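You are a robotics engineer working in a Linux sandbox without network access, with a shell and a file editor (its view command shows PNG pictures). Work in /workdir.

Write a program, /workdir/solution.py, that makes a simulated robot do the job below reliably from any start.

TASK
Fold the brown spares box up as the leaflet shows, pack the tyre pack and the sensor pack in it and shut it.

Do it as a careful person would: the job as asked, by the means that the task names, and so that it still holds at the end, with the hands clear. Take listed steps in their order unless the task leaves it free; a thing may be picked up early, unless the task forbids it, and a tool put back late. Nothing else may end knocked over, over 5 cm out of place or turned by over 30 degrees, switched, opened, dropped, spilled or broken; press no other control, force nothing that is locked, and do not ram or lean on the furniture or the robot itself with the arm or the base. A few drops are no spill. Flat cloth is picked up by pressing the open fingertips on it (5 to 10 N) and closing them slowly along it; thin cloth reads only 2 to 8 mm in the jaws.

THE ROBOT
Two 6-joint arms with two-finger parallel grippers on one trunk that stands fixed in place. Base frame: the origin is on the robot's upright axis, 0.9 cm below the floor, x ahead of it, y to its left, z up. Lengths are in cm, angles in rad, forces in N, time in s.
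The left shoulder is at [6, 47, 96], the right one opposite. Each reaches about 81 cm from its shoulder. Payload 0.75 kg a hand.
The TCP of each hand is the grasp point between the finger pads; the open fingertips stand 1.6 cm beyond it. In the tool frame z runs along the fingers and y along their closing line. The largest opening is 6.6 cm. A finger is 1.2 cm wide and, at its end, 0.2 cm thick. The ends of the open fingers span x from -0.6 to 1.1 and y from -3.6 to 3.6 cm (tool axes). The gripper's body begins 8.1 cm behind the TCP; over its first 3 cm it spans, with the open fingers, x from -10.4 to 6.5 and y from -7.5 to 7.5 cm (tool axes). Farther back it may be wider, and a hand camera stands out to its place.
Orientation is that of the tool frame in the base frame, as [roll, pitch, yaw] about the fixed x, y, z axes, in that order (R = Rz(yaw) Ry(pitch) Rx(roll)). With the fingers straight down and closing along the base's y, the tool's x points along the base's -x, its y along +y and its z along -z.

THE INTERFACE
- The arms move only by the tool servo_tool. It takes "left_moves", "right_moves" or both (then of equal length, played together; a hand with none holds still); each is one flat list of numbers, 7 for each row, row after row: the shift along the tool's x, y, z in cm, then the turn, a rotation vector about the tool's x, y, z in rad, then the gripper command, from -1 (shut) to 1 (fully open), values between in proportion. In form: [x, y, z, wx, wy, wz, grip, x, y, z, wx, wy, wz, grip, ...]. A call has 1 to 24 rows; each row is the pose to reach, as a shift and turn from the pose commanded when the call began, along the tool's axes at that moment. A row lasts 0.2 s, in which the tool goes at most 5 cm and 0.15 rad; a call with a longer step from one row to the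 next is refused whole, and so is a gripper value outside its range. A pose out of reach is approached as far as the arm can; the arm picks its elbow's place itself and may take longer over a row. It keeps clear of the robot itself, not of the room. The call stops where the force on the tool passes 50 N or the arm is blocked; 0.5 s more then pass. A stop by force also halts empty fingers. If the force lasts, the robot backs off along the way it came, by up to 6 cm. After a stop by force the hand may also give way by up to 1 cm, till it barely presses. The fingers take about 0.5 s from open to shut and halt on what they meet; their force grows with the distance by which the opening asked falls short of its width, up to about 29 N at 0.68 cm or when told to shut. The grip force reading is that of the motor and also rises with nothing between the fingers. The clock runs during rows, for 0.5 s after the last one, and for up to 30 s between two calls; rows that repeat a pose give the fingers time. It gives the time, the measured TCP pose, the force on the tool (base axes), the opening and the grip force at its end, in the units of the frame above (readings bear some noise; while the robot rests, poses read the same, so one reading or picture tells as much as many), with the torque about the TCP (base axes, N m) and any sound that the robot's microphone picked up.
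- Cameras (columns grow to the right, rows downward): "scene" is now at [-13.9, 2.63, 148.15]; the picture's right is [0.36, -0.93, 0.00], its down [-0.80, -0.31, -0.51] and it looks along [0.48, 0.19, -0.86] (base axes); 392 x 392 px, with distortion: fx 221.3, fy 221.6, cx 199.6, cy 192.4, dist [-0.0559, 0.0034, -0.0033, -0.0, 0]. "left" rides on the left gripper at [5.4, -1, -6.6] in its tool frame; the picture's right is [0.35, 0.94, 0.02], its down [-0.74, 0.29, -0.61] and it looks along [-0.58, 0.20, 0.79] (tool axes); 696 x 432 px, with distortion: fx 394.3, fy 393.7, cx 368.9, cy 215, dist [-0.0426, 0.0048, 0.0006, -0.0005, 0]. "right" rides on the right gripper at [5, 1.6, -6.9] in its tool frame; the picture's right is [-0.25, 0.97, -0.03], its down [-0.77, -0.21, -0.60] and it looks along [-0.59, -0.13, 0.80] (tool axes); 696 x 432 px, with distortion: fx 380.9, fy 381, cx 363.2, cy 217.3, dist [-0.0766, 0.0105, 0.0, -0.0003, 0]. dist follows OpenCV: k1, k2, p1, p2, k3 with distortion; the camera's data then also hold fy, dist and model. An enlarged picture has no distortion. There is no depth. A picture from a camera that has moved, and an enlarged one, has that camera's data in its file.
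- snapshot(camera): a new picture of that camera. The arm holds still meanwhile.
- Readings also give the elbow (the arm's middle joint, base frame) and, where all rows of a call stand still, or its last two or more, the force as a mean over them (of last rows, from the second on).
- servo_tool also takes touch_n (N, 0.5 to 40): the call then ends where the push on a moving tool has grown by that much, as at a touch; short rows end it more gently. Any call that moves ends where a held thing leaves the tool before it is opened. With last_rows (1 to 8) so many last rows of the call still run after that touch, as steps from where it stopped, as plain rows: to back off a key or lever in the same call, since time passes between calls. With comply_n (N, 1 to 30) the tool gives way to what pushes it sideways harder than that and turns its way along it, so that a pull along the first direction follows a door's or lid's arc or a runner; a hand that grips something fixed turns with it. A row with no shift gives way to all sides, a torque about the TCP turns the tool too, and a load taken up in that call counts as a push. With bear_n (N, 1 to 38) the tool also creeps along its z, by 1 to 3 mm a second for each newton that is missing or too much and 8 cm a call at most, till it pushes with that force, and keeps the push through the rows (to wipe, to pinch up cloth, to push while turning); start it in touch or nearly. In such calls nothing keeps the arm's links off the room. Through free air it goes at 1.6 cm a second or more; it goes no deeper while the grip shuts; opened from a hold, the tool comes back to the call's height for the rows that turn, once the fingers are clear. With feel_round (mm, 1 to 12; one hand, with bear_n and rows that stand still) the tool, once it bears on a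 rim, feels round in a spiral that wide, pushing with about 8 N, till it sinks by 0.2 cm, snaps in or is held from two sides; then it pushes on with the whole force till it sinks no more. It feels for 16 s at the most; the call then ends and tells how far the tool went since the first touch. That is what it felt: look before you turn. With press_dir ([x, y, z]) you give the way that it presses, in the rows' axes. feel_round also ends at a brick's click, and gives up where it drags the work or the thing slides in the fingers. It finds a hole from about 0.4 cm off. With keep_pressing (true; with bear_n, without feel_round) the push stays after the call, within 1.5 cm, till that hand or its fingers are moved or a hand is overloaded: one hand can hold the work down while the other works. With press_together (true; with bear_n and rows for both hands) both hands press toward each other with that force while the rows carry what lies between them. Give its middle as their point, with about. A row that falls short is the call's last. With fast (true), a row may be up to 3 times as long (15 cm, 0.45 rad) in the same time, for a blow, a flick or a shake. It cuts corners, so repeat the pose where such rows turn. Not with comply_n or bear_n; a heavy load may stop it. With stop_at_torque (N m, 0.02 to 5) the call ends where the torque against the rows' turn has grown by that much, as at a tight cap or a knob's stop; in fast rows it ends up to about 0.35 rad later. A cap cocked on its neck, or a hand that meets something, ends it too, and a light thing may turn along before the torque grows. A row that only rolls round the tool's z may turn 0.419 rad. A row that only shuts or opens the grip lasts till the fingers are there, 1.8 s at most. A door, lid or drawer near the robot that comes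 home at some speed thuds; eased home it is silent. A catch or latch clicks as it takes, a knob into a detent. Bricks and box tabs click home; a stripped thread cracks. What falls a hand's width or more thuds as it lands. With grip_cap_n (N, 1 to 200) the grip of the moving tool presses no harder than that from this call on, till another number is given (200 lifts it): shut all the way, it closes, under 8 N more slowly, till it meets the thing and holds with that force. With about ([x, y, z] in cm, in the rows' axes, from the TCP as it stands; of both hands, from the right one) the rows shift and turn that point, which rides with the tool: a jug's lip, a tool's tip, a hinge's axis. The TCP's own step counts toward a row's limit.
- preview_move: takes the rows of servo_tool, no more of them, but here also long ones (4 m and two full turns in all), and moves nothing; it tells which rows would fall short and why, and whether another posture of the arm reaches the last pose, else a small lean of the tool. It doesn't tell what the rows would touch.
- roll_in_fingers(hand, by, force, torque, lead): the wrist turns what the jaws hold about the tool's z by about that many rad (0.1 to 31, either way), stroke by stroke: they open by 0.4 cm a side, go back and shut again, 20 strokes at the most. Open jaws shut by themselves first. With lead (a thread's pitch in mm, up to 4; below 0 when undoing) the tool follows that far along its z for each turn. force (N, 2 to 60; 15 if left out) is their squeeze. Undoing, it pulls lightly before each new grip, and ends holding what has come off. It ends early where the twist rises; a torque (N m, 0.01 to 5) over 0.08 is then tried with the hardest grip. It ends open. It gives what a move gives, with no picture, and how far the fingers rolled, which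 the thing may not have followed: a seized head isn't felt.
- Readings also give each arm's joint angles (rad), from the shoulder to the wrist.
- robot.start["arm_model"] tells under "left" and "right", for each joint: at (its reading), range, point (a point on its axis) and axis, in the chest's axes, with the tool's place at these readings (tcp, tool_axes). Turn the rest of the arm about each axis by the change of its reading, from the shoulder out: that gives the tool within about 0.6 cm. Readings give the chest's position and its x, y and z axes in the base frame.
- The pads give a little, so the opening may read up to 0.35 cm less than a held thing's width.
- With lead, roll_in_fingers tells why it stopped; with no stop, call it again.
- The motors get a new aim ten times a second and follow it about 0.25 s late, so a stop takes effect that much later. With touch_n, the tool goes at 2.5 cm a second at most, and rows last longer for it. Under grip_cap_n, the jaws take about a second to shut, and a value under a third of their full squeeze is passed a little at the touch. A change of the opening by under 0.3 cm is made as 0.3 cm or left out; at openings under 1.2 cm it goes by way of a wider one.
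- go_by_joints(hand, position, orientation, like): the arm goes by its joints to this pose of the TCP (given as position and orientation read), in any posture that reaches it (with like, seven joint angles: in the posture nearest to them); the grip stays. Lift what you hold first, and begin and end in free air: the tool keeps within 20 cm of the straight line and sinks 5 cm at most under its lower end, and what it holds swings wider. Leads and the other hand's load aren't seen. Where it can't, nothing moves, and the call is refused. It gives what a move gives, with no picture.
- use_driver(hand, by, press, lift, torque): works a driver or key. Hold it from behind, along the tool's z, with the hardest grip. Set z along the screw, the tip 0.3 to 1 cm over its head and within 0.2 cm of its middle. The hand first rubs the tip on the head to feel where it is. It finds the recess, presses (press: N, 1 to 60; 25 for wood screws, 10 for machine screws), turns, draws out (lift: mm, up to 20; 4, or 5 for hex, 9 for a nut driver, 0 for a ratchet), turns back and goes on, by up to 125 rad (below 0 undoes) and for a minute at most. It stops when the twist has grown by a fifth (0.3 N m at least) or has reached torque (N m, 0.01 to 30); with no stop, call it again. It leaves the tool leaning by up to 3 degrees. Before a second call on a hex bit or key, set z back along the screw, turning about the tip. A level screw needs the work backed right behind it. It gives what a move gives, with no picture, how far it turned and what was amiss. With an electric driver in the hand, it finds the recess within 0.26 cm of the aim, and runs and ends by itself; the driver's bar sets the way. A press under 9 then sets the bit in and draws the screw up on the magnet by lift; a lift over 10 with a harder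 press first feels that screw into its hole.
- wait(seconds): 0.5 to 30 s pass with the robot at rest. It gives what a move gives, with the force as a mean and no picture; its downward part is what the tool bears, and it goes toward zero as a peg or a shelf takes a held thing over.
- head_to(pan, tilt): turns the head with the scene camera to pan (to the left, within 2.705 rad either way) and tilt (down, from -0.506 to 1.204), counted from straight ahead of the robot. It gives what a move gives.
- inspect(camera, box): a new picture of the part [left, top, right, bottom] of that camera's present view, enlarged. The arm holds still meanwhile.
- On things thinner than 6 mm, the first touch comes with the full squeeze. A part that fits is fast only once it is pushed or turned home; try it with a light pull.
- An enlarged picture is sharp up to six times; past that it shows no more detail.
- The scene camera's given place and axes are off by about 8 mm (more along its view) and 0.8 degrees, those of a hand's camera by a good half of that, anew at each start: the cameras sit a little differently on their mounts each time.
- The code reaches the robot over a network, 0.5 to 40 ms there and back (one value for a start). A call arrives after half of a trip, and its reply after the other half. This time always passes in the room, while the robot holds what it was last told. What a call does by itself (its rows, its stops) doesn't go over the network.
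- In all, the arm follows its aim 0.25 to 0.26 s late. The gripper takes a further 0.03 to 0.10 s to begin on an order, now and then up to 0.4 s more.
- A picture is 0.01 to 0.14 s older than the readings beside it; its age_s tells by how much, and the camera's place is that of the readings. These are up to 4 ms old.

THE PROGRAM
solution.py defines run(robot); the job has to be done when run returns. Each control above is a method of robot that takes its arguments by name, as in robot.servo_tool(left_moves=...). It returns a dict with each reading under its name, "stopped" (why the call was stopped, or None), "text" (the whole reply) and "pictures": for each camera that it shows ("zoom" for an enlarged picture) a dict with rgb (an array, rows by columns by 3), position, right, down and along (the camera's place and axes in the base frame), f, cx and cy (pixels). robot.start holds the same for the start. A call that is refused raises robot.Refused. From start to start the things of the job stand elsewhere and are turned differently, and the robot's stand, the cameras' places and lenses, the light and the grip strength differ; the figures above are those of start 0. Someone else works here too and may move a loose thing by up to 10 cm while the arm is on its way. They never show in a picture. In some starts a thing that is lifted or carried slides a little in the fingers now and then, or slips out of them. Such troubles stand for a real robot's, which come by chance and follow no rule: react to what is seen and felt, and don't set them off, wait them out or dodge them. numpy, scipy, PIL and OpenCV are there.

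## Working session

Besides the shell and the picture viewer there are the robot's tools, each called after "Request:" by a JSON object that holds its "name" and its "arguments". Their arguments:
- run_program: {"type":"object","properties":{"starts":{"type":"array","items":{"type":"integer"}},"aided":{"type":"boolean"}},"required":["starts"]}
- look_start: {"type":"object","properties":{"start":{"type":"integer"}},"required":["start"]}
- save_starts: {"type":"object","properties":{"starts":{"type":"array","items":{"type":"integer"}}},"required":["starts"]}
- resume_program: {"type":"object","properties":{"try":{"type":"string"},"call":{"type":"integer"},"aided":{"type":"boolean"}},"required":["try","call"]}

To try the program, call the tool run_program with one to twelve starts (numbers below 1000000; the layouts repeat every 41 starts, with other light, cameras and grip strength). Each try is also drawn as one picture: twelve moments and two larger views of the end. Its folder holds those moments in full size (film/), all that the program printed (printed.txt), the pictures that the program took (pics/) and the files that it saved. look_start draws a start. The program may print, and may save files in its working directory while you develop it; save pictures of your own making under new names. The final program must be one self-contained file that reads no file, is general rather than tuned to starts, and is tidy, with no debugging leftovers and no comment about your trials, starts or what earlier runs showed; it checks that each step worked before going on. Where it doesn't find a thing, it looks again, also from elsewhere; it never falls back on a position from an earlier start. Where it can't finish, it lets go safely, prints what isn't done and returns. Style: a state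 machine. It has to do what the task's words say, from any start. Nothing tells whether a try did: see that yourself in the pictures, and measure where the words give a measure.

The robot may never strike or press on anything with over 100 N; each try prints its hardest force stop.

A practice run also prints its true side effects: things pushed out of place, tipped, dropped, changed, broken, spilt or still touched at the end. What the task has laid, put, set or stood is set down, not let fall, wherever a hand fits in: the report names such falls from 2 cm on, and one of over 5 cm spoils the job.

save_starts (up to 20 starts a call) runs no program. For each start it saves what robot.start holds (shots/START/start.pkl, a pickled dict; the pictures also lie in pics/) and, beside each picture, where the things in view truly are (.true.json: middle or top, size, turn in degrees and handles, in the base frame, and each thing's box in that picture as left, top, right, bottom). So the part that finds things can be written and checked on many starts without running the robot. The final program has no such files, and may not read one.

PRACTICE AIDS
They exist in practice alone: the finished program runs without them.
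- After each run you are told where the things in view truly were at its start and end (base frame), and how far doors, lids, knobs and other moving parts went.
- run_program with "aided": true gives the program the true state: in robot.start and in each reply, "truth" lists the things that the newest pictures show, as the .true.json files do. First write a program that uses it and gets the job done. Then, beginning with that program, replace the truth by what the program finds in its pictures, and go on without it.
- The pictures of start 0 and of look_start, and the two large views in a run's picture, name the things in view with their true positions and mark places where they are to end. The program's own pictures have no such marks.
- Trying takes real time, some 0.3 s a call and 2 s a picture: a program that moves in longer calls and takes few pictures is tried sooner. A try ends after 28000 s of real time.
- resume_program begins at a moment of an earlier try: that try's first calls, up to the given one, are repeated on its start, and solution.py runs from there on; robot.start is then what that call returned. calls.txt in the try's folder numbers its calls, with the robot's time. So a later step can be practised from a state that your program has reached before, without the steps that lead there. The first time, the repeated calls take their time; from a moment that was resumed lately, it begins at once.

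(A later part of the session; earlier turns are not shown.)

Request:
{"name": "resume_program", "arguments": {"try": "065_start18", "call": 458, "aided": true}}

```text
start 18: the program ran to its end; ended at 779 s after 41 calls; force stops 0; side effects: none; picture: runs/067_start18/film.png
truly, at the start (base frame, cm): brown spares box middle [39.9, 3.4, 74.7], turned 6.0 degrees; tyre pack middle [34.4, -36.0, 75.5], turned -93.0 degrees; brown spares box inside top [39.8, 3.5, 74.9], turned 6.0 degrees; sensor pack middle [40.4, -24.4, 75.4], turned 104.0 degrees; brown spares box back wall middle [38.7, 14.6, 74.7], turned to -0.0 degrees (shut 90.0, open 0.0); brown spares box left side middle [28.6, 2.2, 74.7], turned to 0.0 degrees (shut 90.0, open 0.0); brown spares box left back ear middle [27.5, 13.4, 74.7], turned to 0.0 degrees (shut 90.0, open 0.0); brown spares box right side middle [51.1, 4.5, 74.7], turned to -0.0 degrees (shut 90.0, open 0.0); brown spares box front wall middle [41.0, -7.9, 74.7], turned to -0.0 degrees (shut 90.0, open 0.0); brown spares box left front ear middle [29.8, -9.0, 74.7], turned to -0.0 degrees (shut 90.0, open 0.0); brown spares box right back ear middle [49.9, 15.7, 74.7], turned to 0.0 degrees (shut 90.0, open 0.0); brown spares box lid middle [37.6, 25.4, 74.7], turned to 0.0 degrees (shut 90.0, open 0.0); brown spares box left lid wing middle [27.4, 24.7, 74.7], turned to 0.0 degrees (shut 90.0, open 0.0); brown spares box wall top middle [41.3, -10.9, 74.7], turned to -0.0 degrees (shut 90.0, open 0.0); brown spares box inner wall middle [41.6, -13.8, 74.7], turned to -0.0 degrees (shut 90.0, open 0.0); brown spares box right front ear middle [52.2, -6.7, 74.7], turned to -0.0 degrees (shut 90.0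, open 0.0)
truly, at the end (base frame, cm): brown spares box middle [39.8, -5.8, 74.7], turned 1.0 degrees; brown spares box wall top middle [39.9, -14.2, 80.1], turned to 82.1 degrees (shut 90.0, open 0.0); brown spares box front wall middle [39.9, -14.5, 77.4], turned to 89.5 degrees (shut 90.0, open 0.0); brown spares box inner wall middle [39.9, -13.8, 77.5], turned to 97.1 degrees (shut 90.0, open 0.0); brown spares box lid flap middle [39.9, -13.4, 77.7], turned to 87.3 degrees (shut 90.0, open 0.0)
truly, parts that move: brown spares box back wall turns from 90 (shut) to 0 (open) degrees: -0 at the start, -0 to 90.5 on the way, 87.8 at the end; brown spares box left side turns from 90 (shut) to 0 (open) degrees: 0 at the start, 0 to 89.3 on the way, 89.3 at the end; brown spares box left back ear turns from 90 (shut) to 0 (open) degrees: 0 at the start, 0 to 90.9 on the way, 90 at the end; brown spares box right side turns from 90 (shut) to 0 (open) degrees: -0 at the start, -0 to 89.3 on the way, 89.3 at the end; brown spares box front wall turns from 90 (shut) to 0 (open) degrees: -0 at the start, -0 to 90.1 on the way, 89.5 at the end; brown spares box left front ear turns from 90 (shut) to 0 (open) degrees: -0 at the start, -0 to 89.7 on the way, 89.6 at the end; brown spares box right back ear turns from 90 (shut) to 0 (open) degrees: 0 at the start, 0 to 89.6 on the way, 89.6 at the end; brown spares box lid turns from 90 (shut) to 0 (open) degrees: 0 at the start, 0 to 92.5 on the way, 92.5 at the end
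```

```bash
cd /workdir; dev/o; dev/f 067 5 280
```

```text
== 067_start18
#463 nS=89 fS=89 nB=90 fB=90 nF=90 fF=90 FW=90 WT=82 IW=97 nW=90 fW=94 FL=58 BW=41 LID=6 at 39.0 -5.3 0 > shut
#468     moved[-0.1 -0.  -0.6] r d[ 0.1 -0.1  0.1] F[-6 -3  5]
#470     BW=86 LID=10 l d[-0.  -0.  -0.1] F[-2  2 -8]
#472     BW=90 LID=62 moved[ 0.6 -0.2 -0.6] l d[ 0.4  0.4 -0. ] F[-10  11   4]
#474     r d[-0.1  0.  -0.1] F[-10 -11  -2]
#476     FL=60 LID=69 r d[-0.1 -0.  -0.3] F[ 9 11 -2]
#478     l d[-0.1  0.2  0.1] F[-6  6  4]
#480     FL=103 BW=88 LID=73 moved[ 0.5 -0.3  0.4] l d[-0.1 -0.1  0.2] F[-8  8  3] r d[ 0. -0. -0.] F[ 9  5 -2]
#482     LID=76 r d[-0.   0.   0.1] F[2 0 6]
#484     LID=79 r d[-0.  0. -0.] F[ 2 -1  4]
#486     LID=82 r d[-0.   0.1  0.1] F[2 0 5]
#488     FL=88 LID=92 r d[-0.   0.1 -0.1] F[-8 -9  3]
#491     l d[-0.  -0.1 -0. ] F[ 8 -6 -7]
#493     r d[-0.1 -0.  -0.2] F[ 1  0 -6]
#499 The box is folded, packed and shut.
#499 FL=87 BW=88 LID=92 at 39.4 -5.7 0 > None False
#499 sim 779 real 65 cpu 7
13
```

View /tmp/a.png

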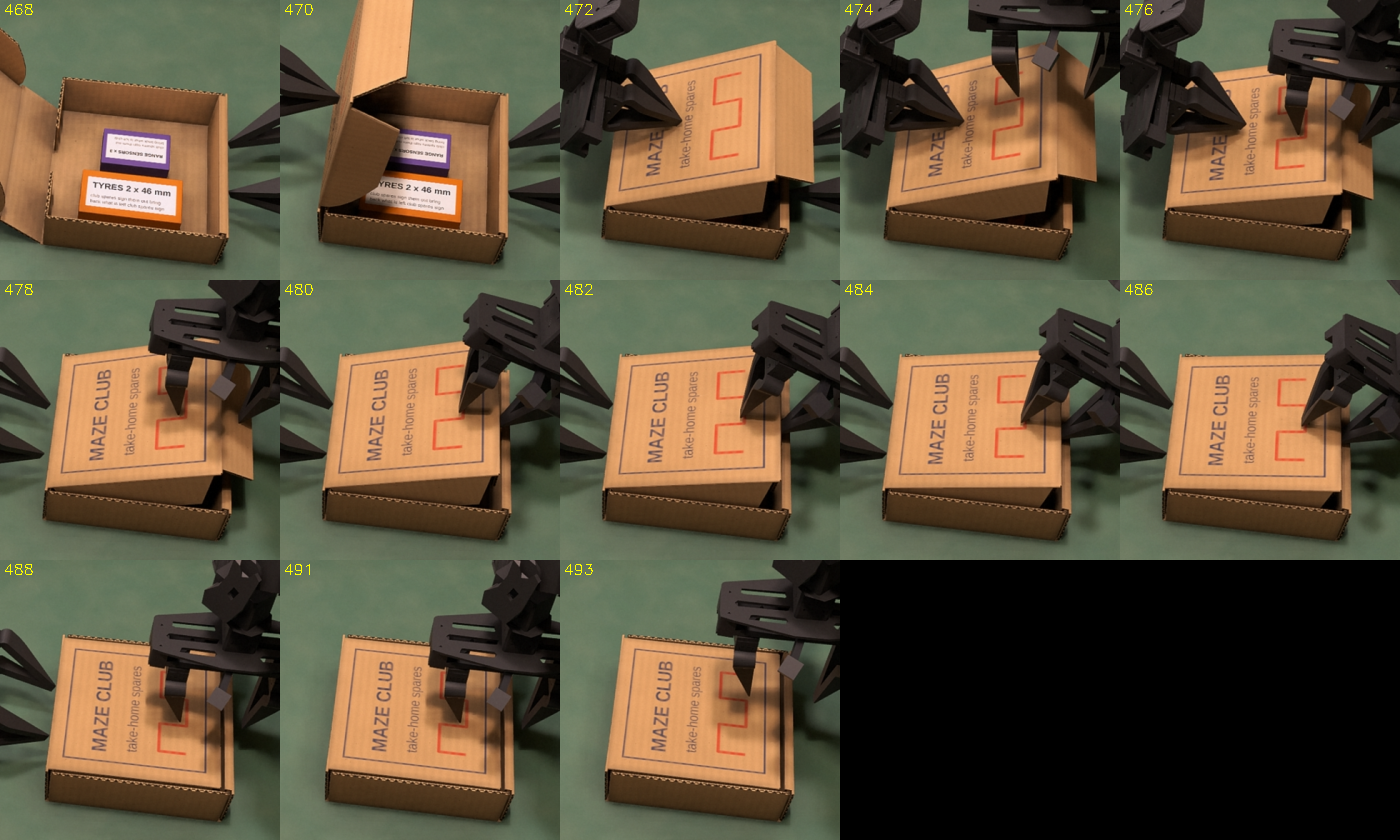

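```bash
cd /workdir && ls && ls dev src && wc -l src/* && cat dev/mk dev/rs dev/o dev/f dev/x2.py
```

```text
dev
pics
runs
shots
solution.py
src
start0
dev:
L.py
c1.py
e1.py
e2.py
e3.py
ed.py
f
fit0.py
lib0.py
lib1.py
lib2.py
mk
o
o2
p1.py
plat.pkl
r.py
r_full.py
rooms.pkl
rs
s1.py
s2.py
s3.py
s4.py
s5.py
s6.py
t1.py
t2.py
t3.py
t4.py
t5.py
u.py
v.py
x1.py
x2.py
z_dev.py

src:
a_head.py
b_arm.py
c_box.py
d_see.py
e_room.py
f_rig.py
g_calib.py
h_scripts.py
i_plan.py
j_job.py
  113 src/a_head.py
  170 src/b_arm.py
  157 src/c_box.py
  188 src/d_see.py
  131 src/e_room.py
  249 src/f_rig.py
   97 src/g_calib.py
  433 src/h_scripts.py
  145 src/i_plan.py
  306 src/j_job.py
 1989 total
#!/bin/bash
# mk: final program; mk dev [extra files]: with the development wrapper
cd /workdir; cat src/[a-y]_*.py > solution.py
if [ "$1" = dev ]; then shift; cd dev; cat z_dev.py "$@" >> ../solution.py; fi
python3 -c "compile(open('/workdir/solution.py').read(),'s','exec')"
#!/usr/bin/env python3
# rs run call 'python settings' [extra files]: a dev build that goes on from a saved state (run '-' for none)
import sys,glob,pickle,subprocess
run,call,code,*extra=sys.argv[1:]
subprocess.run(['/workdir/dev/mk','dev',*extra])
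with open('/workdir/solution.py','a') as f:
    if run!='-':
        d=glob.glob(f'/workdir/runs/{run}*')[0]; g=glob.glob(f'/tmp/data/{run}*.st') or [d+'/states.pkl']; S=pickle.load(open(g[0],'rb'))
        f.write(f'\nDEV.resume={S[int(call)]!r}\nDEV.n={call}\n'); print(d)
    f.write('\n'+code+'\n')
#!/bin/bash
# o [n] [lines]: print out.txt of the last n runs, and keep their logs in /tmp/data
mkdir -p /tmp/data
for r in $(ls -d /workdir/runs/* | tail -${1:-1}); do b=$(basename $r); echo "== $b"; [ -f $r/log.pkl ] && mv $r/log.pkl /tmp/data/$b.pkl; [ -f $r/states.pkl ] && mv $r/states.pkl /tmp/data/$b.st; cut -c1-220 $r/out.txt | head -${2:-70}; done
#!/usr/bin/env python3
# f run [cols] [size] [slice] [note]: contact sheet of a run's film pictures
import sys; sys.path.insert(0,'/workdir/dev')
from L import *
a=sys.argv[1:]+[None]*5; S=int(a[2] or 300); ims=[]
for name,Lg in logs(a[0]):
    E=[e for e in Lg if e['note'] and e['note'][0]==(a[4] or 'film')]
    if a[3]: E=eval('E['+a[3]+']') if ':' in a[3] else [e for e in E if e['n'] in eval(a[3]+',')]
    for e in E:
        im=cv2.resize(e['pic']['rgb'],(S,S),interpolation=cv2.INTER_AREA if S<392 else cv2.INTER_CUBIC); cv2.putText(im,str(e['n']),(3,14),0,.5,(255,255,0)); ims.append(im)
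sheet(ims,int(a[1] or 5),'/tmp/a.png'); print(len(ims))

def see_angles(s):
    DEV.note=('see_angles', s.fold_name, s.pack_name, list(s.unsure))
    lid=any(n in carried_by('back wall') for n in s.unsure)
    b=s.box; names=carried_by('back wall') if lid else [n for n in PANELS if n not in carried_by('back wall')]
    s.rig.look_at(b.rims(names)[0],3)
    for n in s.unsure:
        if tname(n) not in DEV.seen: DEV.note=('extra',); s.rig.look_at(b.frames[n](PANELS[n].outline),5)
    s.box=b.folded(true_angles())
Job.see_angles=see_angles
def cpu(s):
    DEV.note=('check_pack_unmoved', s.fold_name, s.pack_name, (s.packs[s.pack_name].place.p,s.packs[s.pack_name].place.yaw,s.packs[s.pack_name].size))
    s.rig.look_from(next(hand for hand in SIDE if not s.rig.is_parked(hand))); s.rig.look_at(s.packs[s.pack_name].corners(), 12)
    if norm((DEV.T[s.pack_name]['centre']-s.packs[s.pack_name].place.p)[:2])>1.5: raise Trouble('pack moved')
Job.check_pack_unmoved=cpu
```

```bash
cd /workdir && cat src/a_head* src/b_arm* src/c_box*
```

```text
"""Folds a roll-end card box from its flat blank, packs two packs in it and shuts it.

Lengths are in cm and forces in N. Joint angles are in radians, all other angles in degrees.
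The box frame has its origin on the table under the middle of the box's base: u runs from
the near side to the far side, v from the front wall to the lid, and z up.
"""
import itertools
import re
from collections import Counter
from contextlib import suppress
from dataclasses import dataclass, field, replace
from functools import partial

import cv2
import numpy as np
from scipy.optimize import least_squares
from scipy.spatial.transform import Rotation


class Trouble(Exception):
    """A step did not go as planned; the job looks again and goes on from what it sees."""


class GiveUp(Exception):
    """The job cannot be finished."""


# ---------------------------------------------------------------- geometry

EX, EY, EZ = np.eye(3)


def vec(*values):
    return np.array(values, float)


def sind(angle):
    return np.sin(np.radians(angle))


def cosd(angle):
    return np.cos(np.radians(angle))


def norm(vectors):
    return np.linalg.norm(vectors, axis=-1)


def bearing(vector):
    return np.degrees(np.arctan2(vector[1], vector[0]))


def rotation(rotvec):
    return Rotation.from_rotvec(rotvec).as_matrix()


def rotvec(matrix):
    return Rotation.from_matrix(matrix).as_rotvec()


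def about(axis, radians):
    """Rotation matrices about one unit axis, for an angle or an array of angles."""
    skew = np.cross(np.eye(3), axis)
    radians = np.asarray(radians, float)[..., None, None]
    return np.eye(3) + np.sin(radians) * skew + (1 - np.cos(radians)) * (skew @ skew)


def turn(axis, degrees):
    return about(axis, np.radians(degrees))


@dataclass(frozen=True)
class Frame:
    """A rigid placement. Calling it takes points from the frame to the frame's parent."""
    p: np.ndarray
    R: np.ndarray

    @staticmethod
    def level(x, y, z, yaw):
        return Frame(vec(x, y, z), turn(EZ, yaw))

    @property
    def yaw(self):
        return bearing(self.R[:, 0])

    def __call__(self, points):
        return np.asarray(points, float) @ self.R.T + self.p

    def __matmul__(self, other):
        return Frame(self(other.p), self.R @ other.R)

    def local(self, points):
        return (np.asarray(points, float) - self.p) @ self.R

    def inverse(self):
        return Frame(-self.p @ self.R, self.R.T)

    def nudged(self, change):
        """Shifted by change[:3] and turned by change[3:], both in its own axes."""
        return self @ Frame(change[:3], rotation(np.radians(change[3:])))

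    def change_to(self, other):
        return np.r_[self.local(other.p), np.degrees(rotvec(self.R.T @ other.R))]

    def distance(self, other, lever=20):
        """How far a point at `lever` from the origin lies apart in the two frames, at most."""
        change = self.change_to(other)
        return norm(change[:3]) + lever * np.radians(norm(change[3:]))


BASE = Frame(np.zeros(3), np.eye(3))


# ---------------------------------------------------------------- the arms

SIDE = {'left': 1, 'right': -1}
OTHER = {'left': 'right', 'right': 'left'}
JOINT_LOW = vec(-3.054, -1.815, 0.035, -3.054, -1.832, -3.054)
JOINT_HIGH = vec(3.054, 1.221, 3.106, 3.054, 2.199, 3.054)
UPPER_ARM, FOREARM, HAND = vec(6, 0, 30), 30.0, 20.0
FINGERTIP = vec(0.15, 0, 1.6)

# How far each soft joint gives: per N m of weight, per N m of push, and to its own friction.
JOINT_SAG = np.radians([0, 0.172, 0.11, 1.5, 0.85, 0])
JOINT_GIVE = np.radians([0.85, 0.25, 0.27, 1.5, 0.85, 2.5])
JOINT_LAG = np.radians([0.29, 0.62, 0.45, 0.1, 0.1, 0.33])
JOINT_REVERSAL_TORQUE = vec(0.15, 0.5, 0.35, 0.05, 0.05, 0.05)

# Outer corners of the gripper's body and the wrist, in tool axes from the fingertips.
HAND_HULL = np.array([[6.5, 0, -8.3], [-10.4, 2.2, -9.7], [-10.4, -2.2, -9.7], [-11, 0, -14],
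                      *itertools.product((-2, 2), (-7.5, 7.5), (-9.7,)),
                      *itertools.product((-3, 3), (-3.5, 3.5), (-21.6,))])


def shoulder(hand):
    return vec(6, 47 * SIDE[hand], 96)


def links(hand, joints):
    """The tool's frame, and a point on and the direction of each joint's axis."""
    roll = -SIDE[hand] * EZ
    spans = (0 * EZ, UPPER_ARM, FOREARM * EZ, 0 * EZ, 0 * EZ, HAND * EZ)
    p, R, points, axes = shoulder(hand), np.eye(3), [], []
    for axis, angle, span in zip((roll, EY, EY, roll, EY, roll), joints, spans):
        points.append(p)
        axes.append(R @ axis)
        R = R @ about(axis, angle)
        p = p + R @ span
    return Frame(p, R), np.array(points), np.array(axes)


def solve_arm(hand, tips, R):
    """Joint angles for fingertip poses (arrays of them too), and the reach left to spare."""
    roll = -SIDE[hand]
    wrist = tips - R @ (FINGERTIP + HAND * EZ) - shoulder(hand)
    upper, crank = norm(UPPER_ARM), np.arctan2(UPPER_ARM[0], UPPER_ARM[2])
    bend = np.arccos(np.clip(
        (norm(wrist) ** 2 - upper ** 2 - FOREARM ** 2) / (2 * upper * FOREARM), -1, 1))
    swing = np.arctan2(wrist[..., 1], wrist[..., 0])
    lift = (np.arctan2(norm(wrist[..., :2]), wrist[..., 2]) - crank
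            - np.arctan2(FOREARM * np.sin(bend), upper + FOREARM * np.cos(bend)))
    rest = about(EY, -(lift + bend + crank)) @ about(EZ, -swing) @ R
    joints = np.stack([roll * swing, lift, bend + crank,
                       roll * np.arctan2(rest[..., 1, 2], rest[..., 0, 2]),
                       np.arccos(np.clip(rest[..., 2, 2], -1, 1)),
                       roll * np.arctan2(rest[..., 2, 1], -rest[..., 2, 0])], -1)
    return joints, upper + FOREARM - norm(wrist)


def with_wrist_flipped(joints):
    """The other posture for the same pose: the wrist bent the other way."""
    return (joints * (1, 1, 1, 1, -1, 1) + np.pi * vec(1, 1, 1, 2, 1, 2)) % (2 * np.pi) - np.pi


def posture_margins(hand, tips, R):
    """Roughly how many cm a run of poses stays from full stretch, limits and a straight wrist.

    The run goes along the last axis of the poses. The margins are for the plain wrist, then for
    the flipped one.
    """
    plain, spare = solve_arm(hand, tips, R)
    common = np.minimum.reduce([spare - 0.6, 25 * (2.7 - plain[..., 2]), 15 * (plain[..., 4] - 0.1)])
    margins = []
    for joints in (plain, with_wrist_flipped(plain)):
        to_limit = np.minimum(joints - JOINT_LOW, JOINT_HIGH - joints).min(-1)
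        wraps = np.ptp(joints, axis=-2).max(-1) > 4.5
        margins.append(np.minimum(common, 25 * (to_limit - 0.08)).min(-1) - 20 * wraps)
    return np.array(margins)


def weight_torques(tool, points, axes):
    top, elbow, wrist = points[0], points[2], points[3]
    masses = [(1, (top + elbow) / 2, 0.8), (2, elbow + 0.35 * (wrist - elbow), 0.35),
              (3, elbow + 0.8 * (wrist - elbow), 0.45), (4, wrist + tool.R @ vec(0, 0, 4), 0.2),
              (5, wrist + tool.R @ vec(-1.5, 0, 9), 0.6)]
    torques = np.zeros(6)
    for joint, centre, kg in masses:
        torques[:joint + 1] -= np.cross(axes, centre - points)[:joint + 1, 2] * kg * 0.0981
    return torques


def attitude(heading, tilt, bank=0):
    """Fingers down with their tips leading toward `heading` by `tilt`, and to its left by `bank`.

    The jaws close across the heading.
    """
    return turn(EZ, heading) @ turn(EX, bank) @ turn(EY, 180 - tilt)


def tip_drop(R):
    """How far the lowest corner of a leaning fingertip lies under its middle."""
    return 0.45 * abs(R[2, 0]) + 0.2 * abs(R[2, 1])


@dataclass(frozen=True)
class Key:
    """A key pose: the point between the fingertips, the tool's axes, its opening and its push."""
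    p: np.ndarray
    R: np.ndarray
    opening: float = 0.0
    push: np.ndarray = field(default_factory=lambda: np.zeros(3))

    def placed(self, frame):
        return Key(frame(self.p), frame.R @ self.R, self.opening, frame.R @ self.push)

    def pushing(self, *push):
        return replace(self, push=vec(*push))

    def opened(self, opening):
        return Key(self.p, self.R, opening)

    def raised_to(self, height):
        return Key(vec(*self.p[:2], height), self.R, self.opening)

    def toward(self, other, part):
        return Key(self.p + part * (other.p - self.p),
                   self.R @ rotation(part * rotvec(self.R.T @ other.R)),
                   self.opening + part * (other.opening - self.opening),
                   self.push + part * (other.push - self.push))


def stacked(keys):
    return np.array([key.p for key in keys]), np.array([key.R for key in keys])


class Arm:
    """One arm's calibration, and the commands that bring its true fingertips to a key pose."""

    def __init__(self, hand):
        self.hand = hand
        self.zero_errors = np.zeros(6)
        self.camera_error = np.zeros(6)
        self.read_joints = self.aimed_joints = self.commanded = self.key = None
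        self.friction_side = np.zeros(6)
        self.flipped = False

    def tool(self):
        return links(self.hand, self.read_joints + self.zero_errors)[0]

    def choose_wrist(self, keys):
        plain, flipped = posture_margins(self.hand, *stacked(keys))
        self.flipped = plain < min(flipped, 2.5)

    def joints_for(self, key):
        joints, spare = solve_arm(self.hand, key.p, key.R)
        joints = (with_wrist_flipped(joints) if self.flipped else joints) - self.zero_errors
        if spare <= 0 or (joints < JOINT_LOW).any() or (joints > JOINT_HIGH).any():
            raise Trouble(f'the {self.hand} hand cannot reach {key.p.round(1)}')
        return joints

    def command_for(self, key, push_change=np.zeros(3)):
        """The tool pose to ask for, so that weight, friction and push leave the tips at `key`."""
        joints = self.joints_for(key)
        tool, points, axes = links(self.hand, joints)
        levers = np.cross(axes, tool(FINGERTIP) - points) / 100
        drive = ((joints - self.aimed_joints) / np.radians(0.08)
                 + levers @ push_change / JOINT_REVERSAL_TORQUE)
        self.friction_side = np.clip(self.friction_side + drive, -1, 1)
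        self.aimed_joints = joints
        return links(self.hand, joints - JOINT_SAG * weight_torques(tool, points, axes)
                     + JOINT_LAG * self.friction_side + JOINT_GIVE * (levers @ key.push))[0]


# ---------------------------------------------------------------- the box

CARD = 0.3
HALF_BASE = 8.65
SIDE_HEIGHT = 5.27
EAR_HINGE = 8.3
WALL_HEIGHT = 5.3
WALL_TOP = 0.68
INNER_WALL = 5.02
LID_LENGTH = 16.25
HALF_LID = 8.2
WING_WIDTH = 4.42
FLAP_HINGE = HALF_BASE + WALL_HEIGHT + LID_LENGTH
FLAP_WIDTH = 4.3
ACROSS = {'near': -1, 'far': 1}
ALONG = {'front': -1, 'back': 1}


@dataclass(frozen=True)
class Panel:
    """A panel as it lies in the flat blank. Its outline begins and ends on its crease."""
    parent: str
    outward: np.ndarray
    outline: np.ndarray

    def rim(self, spacing=0.35):
        """Points along the outline in the middle of the card, and the outline's direction."""
        points, directions = [], []
        for a, b in zip(self.outline[:-1], self.outline[1:]):
            length = norm(b - a)
            for reach in np.arange(0.3, length - 0.25, spacing):
                points.append(a + (b - a) * reach / length)
                directions.append((b - a) / length)
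        return np.array(points), np.array(directions)


def cut_blank():
    def panel(parent, outward, corners, flip=(1, 1)):
        return Panel(parent, outward, np.c_[np.array(corners) * flip, [CARD / 2] * len(corners)])

    def mirrored(*half):
        return [*half, *((-u, v) for u, v in reversed(half))]

    panels = {
        'base': panel('', EY, mirrored((8.65, -8.65), (8.65, 8.65))),
        'front wall': panel('base', -EY, mirrored((8.77, -8.65), (8.77, -13.97))),
        'wall top': panel('front wall', -EY, mirrored((8.35, -13.97), (8.35, -14.65))),
        'inner wall': panel('wall top', -EY, mirrored(
            (8.35, -14.65), (8.08, -19.67), (6.5, -19.67), (6.3, -19.97), (3.2, -19.97),
            (3, -19.67))),
        'back wall': panel('base', EY, mirrored((8.62, 8.65), (8.62, 13.95))),
        'lid': panel('back wall', EY, mirrored((8.2, 13.95), (8.2, 30.2))),
        'flap': panel('lid', EY, mirrored((7.67, 30.2), (6.5, 34.5))),
    }
    for side, s in ACROSS.items():
        panels[f'{side} side'] = panel(
            'base', s * EX, [(8.65, -8.3), (13.92, -8.3), (13.92, 8.3), (8.65, 8.3)], (s, 1))
        panels[f'{side} wing'] = panel(
            'lid', s * EX, [(8.2, 29.4), (12.62, 27.7), (12.62, 19.45), (11.1, 16.5),
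                            (10, 15.35), (9.15, 14.75), (8.2, 14.55)], (s, 1))
        for end, e in ALONG.items():
            panels[f'{side} {end} ear'] = panel(
                f'{side} side', e * EY,
                [(8.97, 8.3), (8.97, 14.25), (12.75, 14.25), (13.73, 12.35), (13.73, 8.3)], (s, e))
    return panels


PANELS = cut_blank()
RIMS = {name: panel.rim() for name, panel in PANELS.items()}
CHART_CELLS, CHART_CORNER = 25, vec(-15, -21)


def chart_blank():
    """A raster of the flat blank that holds each panel's number, counted from 1."""
    chart = np.zeros((57 * CHART_CELLS, 30 * CHART_CELLS), np.uint8)
    for number, panel in enumerate(PANELS.values(), 1):
        corners = np.round((panel.outline[:, :2] - CHART_CORNER) * CHART_CELLS)
        cv2.fillPoly(chart, [corners.astype(np.int32)], number)
    return chart


def charted(points):
    """The number of the panel that lies at these points of the flat blank, or 0."""
    cells = (points[..., :2] - CHART_CORNER) * CHART_CELLS
    cells = np.clip(cells + 0.5, 0, np.array(CHART.shape[::-1]) - 1).astype(int)
    return CHART[cells[..., 1], cells[..., 0]]


def top_edges():
    """Points on the flat blank's upper cut edges, and their directions with the card to the left."""
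    points, directions = (np.concatenate(part) for part in zip(*RIMS.values()))
    left, right = (charted(points + way * np.cross(EZ, directions)) > 0 for way in (0.15, -0.15))
    parts = [(points[left != right], np.where(left[:, None], directions, -directions)[left != right])]
    for a, b in ((2.93, 6.55), (-6.55, -2.93)):
        slot = np.c_[[(a, -7.72), (b, -7.72), (b, -8.16), (a, -8.16)], [CARD / 2] * 4]
        parts.append(Panel('', EY, slot).rim())
    points, directions = (np.concatenate(part) for part in zip(*parts))
    return points + CARD / 2 * EZ, directions


CHART = chart_blank()
TOP_EDGES = top_edges()


def carried_by(name):
    """A panel and all that turn with it."""
    return [name] + [carried for child, panel in PANELS.items() if panel.parent == name
                     for carried in carried_by(child)]


class Box:
    """The box at a place, with each crease folded by an angle."""

    def __init__(self, place, angles=None):
        self.place = place
        self.angles = {**dict.fromkeys(PANELS, 0.0), **(angles or {})}
        self.frames = {'': place}
        for name, panel in PANELS.items():
            R, pivot = turn(np.cross(panel.outward, EZ), self.angles[name]), panel.outline[0]
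            self.frames[name] = self.frames[panel.parent] @ Frame(pivot - R @ pivot, R)

    def at(self, place):
        return Box(place, self.angles)

    def folded(self, angles):
        return Box(self.place, {**self.angles, **angles})

    def rims(self, names=PANELS):
        """Points on the panels' outlines, with the outline's direction and the panel's normal."""
        parts = [(self.frames[name](RIMS[name][0]), RIMS[name][1] @ self.frames[name].R.T,
                  np.tile(self.frames[name].R[:, 2], (len(RIMS[name][0]), 1))) for name in names]
        return [np.concatenate(part) for part in zip(*parts)]

    def depth(self, eye, targets):
        """Where the rays from the eye meet card, in parts of the way to the targets, or inf."""
        nearest = np.full(targets.shape[:-1], np.inf)
        for number, name in enumerate(PANELS, 1):
            start = self.frames[name].local(eye)
            rays = self.frames[name].local(targets) - start
            for face in (0, CARD):
                part = (face - start[2]) / (rays[..., 2] + 1e-9)
                met = (charted(start + part[..., None] * rays) == number) & (part > 0)
                nearest = np.where(met, np.minimum(part, nearest), nearest)
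        return nearest

    def silhouette(self, eye, names=PANELS):
        """Points of these panels on the box's outline as the eye sees it, and the way out."""
        points, directions, normals = self.rims(names)
        across = np.cross(directions, points - eye)
        across /= norm(across)[:, None]
        free = [np.isinf(self.depth(eye, points + way * vec(0.25, 0.5, 0.8)[:, None, None] * across))
                .all(0) for way in (1, -1)]
        out = np.where(free[0][:, None], across, -across)
        points = points + CARD / 2 * normals * np.sign((normals * out).sum(1))[:, None]
        return points[free[0] != free[1]], out[free[0] != free[1]]
```

```bash
cd /workdir && cat src/j_job*
```

```text
# ---------------------------------------------------------------- the job

@dataclass
class Creasing:
    """How far and how long a kind of crease is overfolded, to rest between `least` and `aim`."""
    least: float
    aim: float
    top: float
    dwell: float

    def learn(self, rest):
        wanted = self.top + np.clip((self.aim - rest) / 0.7, -12, 16)
        self.top = min(wanted, 168)
        self.dwell = min(self.dwell + 2 * (wanted - self.top), 30)


SIDES = [f'{side} side' for side in ACROSS]
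FRONT_EARS = [f'{side} front ear' for side in ACROSS]
BACK_EARS = [f'{side} back ear' for side in ACROSS]
WINGS = [f'{side} wing' for side in ACROSS]
FRONT = ['front wall', 'wall top', 'inner wall']
MOST_TRIES = {'survey': 3, 'calibrate': 3, 'look': 90, 'decide': 120, 'clear': 12, 'shift': 14, 'pack': 8,
              'recover': 14}
MOST_TRIES_PER_FOLD = 6
HEAD_TILT = 0.98


class Job:
    """The state machine. Each state is a method that does its part and returns the next state."""

    def __init__(self, robot):
        self.rig = Rig(robot)
        self.pan = self.box = self.planner = self.goal = self.fold_name = self.pack_name = None
        self.packs, self.unsure, self.tries = {}, [], Counter()
        self.locked = False
        self.creasing = {'side': Creasing(82, 87, 150, 12), 'front ear': Creasing(76, 85, 146, 6),
                         'back ear': Creasing(87, 92, 153, 10), 'wing': Creasing(87, 93, 156, 8),
                         'flap': Creasing(48, 57, 110, 0.5)}

    def run(self):
        state = self.survey
        while state:
            try:
                self.count_try(state.__name__)
                state = state()
            except Trouble as trouble:
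                print(f'{state.__name__}: {trouble}')
                state = self.recover
            except GiveUp as reason:
                state = self.give_up(reason)

    def count_try(self, state):
        name = self.fold_name if state == 'fold' else state
        self.tries[name] += 1
        if self.tries[name] > MOST_TRIES.get(name, MOST_TRIES_PER_FOLD):
            raise GiveUp(f'"{name}" was tried too often')

    # -- what is known

    def is_rolled(self):
        angles = self.box.angles
        return angles['front wall'] > 78 and angles['wall top'] + angles['inner wall'] > 155

    def is_folded(self, name):
        angles = self.box.angles
        if self.is_rolled() and name in (*SIDES, *FRONT_EARS, *FRONT, 'roll'):
            return True
        if name in SIDES and any(angles[ear] > 30 for ear in carried_by(name)[1:]):
            return True
        if name in BACK_EARS and not self.is_folded('lock'):
            return angles[name] > 60
        if name == 'wall top':
            return angles['wall top'] + angles['inner wall'] > 45
        if self.creasing_of(name):
            return angles[name] >= self.creasing_of(name).least - 2 * max(self.tries[name] - 2, 0)
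        return {'front wall': angles['front wall'] > (13 if self.is_folded('wall top') else 25),
                'roll': False,
                'lock': self.locked and self.is_rolled(),
                'lid': angles['back wall'] + angles['lid'] > 10,
                'back wall': angles['back wall'] > 34,
                'shut': angles['back wall'] > 80 and angles['back wall'] + angles['lid'] > 176}[name]

    def creasing_of(self, name):
        return self.creasing.get(name.removeprefix('near ').removeprefix('far '))

    def folds_left(self):
        return [name for name in FOLDS if not self.is_folded(name)]

    def is_packed(self, name):
        return (name in self.packs and
                abs(self.box.place.local(self.packs[name].corners())[:, :2]).max() < HALF_BASE - 1)

    def packs_outside(self):
        return {name: pack for name, pack in self.packs.items()
                if abs(self.box.place.local(pack.place.p)[:2]).max() > HALF_BASE}

    def work_area(self):
        return self.planner.area_for(self.fold_name, way_between(self.box.place, self.goal, 5))

    # -- states

    def survey(self):
        """Finds the blank, the table and the leaflet, to a few cm."""
        rig, height = self.rig, PLATFORM_TOP - 9
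        rig.park()
        self.pan = (0.1, 0.3, -0.05)[self.tries['survey'] - 1]
        rig.call('head_to', pan=self.pan, tilt=HEAD_TILT)
        blank = search_box(rig.look_around(), Box(Frame.level(42, 12, height, 0)), reach=32, swing=50)
        self.box, agreement = fit_box(rig.overview, blank)
        if agreement < 0.6:
            return self.survey
        rig.room = find_room(rig.overview, self.box)
        return self.calibrate

    def calibrate(self):
        """Ties the arms and all three cameras to the blank, which also tells the table's height."""
        rig = self.rig
        blank = calibrate_arms(rig, self.box)
        picture = rig.look_at(self.box.rims()[0], 5)
        unmoved = fit_box(picture, search_box(picture, self.box, 12, 8))[0].place.distance(self.box.place) < 1.5
        given = picture.camera
        if not unmoved or locate_camera(picture, blank)[0] < 0.6:
            return self.survey
        rig.scene_error @= given.inverse() @ picture.camera
        rig.card_colours['scene'] = card_colour(picture, blank)
        self.box, rig.room = blank, find_room(rig.look_around(), blank)
        self.planner = Planner(rig.room)
        return self.look

    def look(self):
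        """With the hands out of the way, measures the box and the packs."""
        self.rig.park()
        self.see_box()
        if self.box.angles['back wall'] + self.box.angles['lid'] < 100:
            self.see_packs()
        return self.decide

    def decide(self):
        folds = self.folds_left()
        if 'shut' not in folds:
            print('The box is folded, packed and shut.')
            return None
        self.fold_name, outside = folds[0], self.packs_outside()
        self.goal = self.planner.place_for(folds, self.box, outside.values())
        in_the_way = [name for name, pack in outside.items()
                      if depth_inside(self.work_area(), pack.corners()).max() > -1.5]
        if in_the_way:
            self.pack_name = min(in_the_way, key=lambda name: outside[name].place.p[1])
            return self.clear
        if self.goal is not self.box.place:
            return self.shift
        self.pack_name = next((name for name in PACK_SIZES if not self.is_packed(name)), None)
        return self.pack if self.fold_name == 'shut' and self.pack_name else self.fold

    def clear(self):
        """Slides a pack to where it is out of the way and easy to take."""
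        others = self.packs_outside()
        pack = others.pop(self.pack_name, self.packs[self.pack_name])
        spot = self.planner.spot_for(pack, others.values(), self.work_area(),
                                     self.planner.area_for(self.fold_name, [self.box.place]))
        self.play_best(pack_slide_scripts(pack, spot))
        return self.look

    def shift(self):
        """Slides the box to where both arms can work on it."""
        if self.is_rolled():
            self.play_best(tray_slide_scripts(self.box, self.goal))
        else:
            self.play_best(blank_slide_scripts(self.box, self.goal),
                           one_hand_slide_scripts(self.box, self.goal))
        return self.look

    def fold(self):
        name, angles, creasing = self.fold_name, self.box.angles, self.creasing_of(self.fold_name)
        manner = dict(now=angles[name], top=creasing.top, dwell=creasing.dwell) if creasing else {}
        if name.endswith('ear'):
            manner['side_angle'] = angles[PANELS[name].parent]
        if name in FRONT:
            manner['now'] = angles['front wall']
        if name == 'roll':
            self.rig.clicks = 0
        self.unsure = list(FOLDS[name].leaves)
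        self.play_best(placed(script, self.box.place) for script in FOLDS[name].scripts(**manner))
        self.locked = self.rig.clicks >= 2 or self.tries['lock'] >= 3
        self.box = self.box.folded(FOLDS[name].leaves)
        self.look()
        if creasing and self.box.angles[name] > 0.6 * creasing.aim:
            creasing.learn(self.box.angles[name])
        return self.decide

    def pack(self):
        if self.pack_name not in self.packs:
            raise GiveUp(f'the {self.pack_name} is nowhere to be seen')
        seat = self.box.place @ Frame.level(PACK_SEATS[self.pack_name], 0, 0, 0)
        script = best_script(packing_scripts(self.packs[self.pack_name], seat), self.rig.room)
        if script is None:
            return self.clear
        self.rig.play(script, self)
        self.packs[self.pack_name] = replace(self.packs[self.pack_name], place=seat)
        return self.look

    def recover(self):
        self.let_go()
        return self.look if self.planner else self.survey

    def give_up(self, reason):
        self.let_go()
        left = self.folds_left() + [name for name in PACK_SIZES if not self.is_packed(name)] \
            if self.planner else ['everything']
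        print(f'Stopped, because {reason}. Not done: {", ".join(left)}.')

    # -- parts of the states

    def play_best(self, *choices):
        for scripts in choices:
            script = best_script(scripts, self.rig.room)
            if script:
                return self.rig.play(script, self)
        raise Trouble('the hands have no room for the next step')

    def let_go(self):
        for hand in SIDE:
            if self.planner and not self.rig.is_parked(hand):
                with suppress(Trouble):
                    self.rig.back_off(hand)
        with suppress(Trouble):
            self.rig.park()

    def see_box(self):
        rig = self.rig
        doubtful = {carried for name in self.unsure for carried in carried_by(name)}
        sure = [name for name in PANELS if name not in doubtful]
        box, agreement = self.box, 0
        with suppress(Trouble):
            box, agreement = fit_box(rig.look_at(self.box.rims()[0], 3), self.box, sure)
        if agreement < 0.7:
            box = search_box(rig.look_around(), self.box, 40, 50, sure)
            picture = rig.look_at(box.rims()[0], 4)
            box, agreement = fit_box(picture, search_box(picture, box, 4, 4, sure), sure)
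        if agreement < 0.4:
            raise Trouble('the box does not look as expected')
        self.box = box
        if self.unsure:
            self.see_angles()
        self.unsure = []

    def see_angles(self):
        pass

    def see_packs(self):
        """Looks for each pack where it was, then all over the table, then with the head turned."""
        rig = self.rig
        for name in PACK_SIZES:
            last = self.packs.pop(name, None)
            pack = last and self.pack_near(name, last.place.p) or self.pack_in_view(name)
            if pack is None:
                for aside in (-0.6, 0.6, 0):
                    rig.call('head_to', pan=self.pan + aside, tilt=HEAD_TILT)
                    rig.look_around()
                    pack = pack or self.pack_in_view(name, 60 * aside)
            if pack:
                self.packs[name] = pack

    def pack_in_view(self, name, middle=-18):
        room = self.rig.room
        picture = self.rig.look_at(vec(44, middle, room.height)[None], 30)
        for patch in pack_patches(picture, name, self.rig.card_colours['scene']):
            spot = picture.on_level(patch, room.height + 1).mean(0)
            pack = depth_inside(room.table, spot) > -10 and self.pack_near(name, spot)
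            if pack:
                return pack

    def pack_near(self, name, spot):
        picture = self.rig.look_at(spot[None], 11)
        for patch in pack_patches(picture, name, self.rig.card_colours['scene'])[:1]:
            if 2 < patch.min() and patch.max() < len(picture.rgb) - 3:
                return fit_pack(picture, patch, name, self.rig.room.height)

    # -- checks within scripts

    def check_box_unmoved(self):
        picture = self.rig.look_at(self.box.rims()[0], 3)
        self.rig.cover_arms(picture)
        box, agreement = fit_box(picture, self.box)
        if agreement < 0.45 or box.place.distance(self.box.place) > 0.6:
            raise Trouble('the box has moved')

    def check_pack_unmoved(self):
        hand = next(hand for hand in SIDE if not self.rig.is_parked(hand))
        picture, pack = self.rig.look_from(hand)[0], self.packs[self.pack_name]
        patches = pack_patches(picture, self.pack_name, self.rig.card_colours[hand])
        spots = [picture.on_level(patch, pack.place.p[2] + PACK_HEIGHT) for patch in patches]
        if not spots or np.percentile(depth_inside(hull_of(pack.corners()), np.concatenate(spots)), 20) < -2:
            raise Trouble(f'the {self.pack_name} has moved')

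    def check_pack_held(self):
        if abs(self.rig.tips('right').opening - self.packs[self.pack_name].size[1]) > 1:
            raise Trouble(f'the {self.pack_name} is not in the fingers')

    def check_wall_held(self):
        if not 0.4 < self.rig.tips('right').opening < 1.5:
            raise Trouble('the front wall is not in the fingers')


def run(robot):
    Job(robot).run()
```

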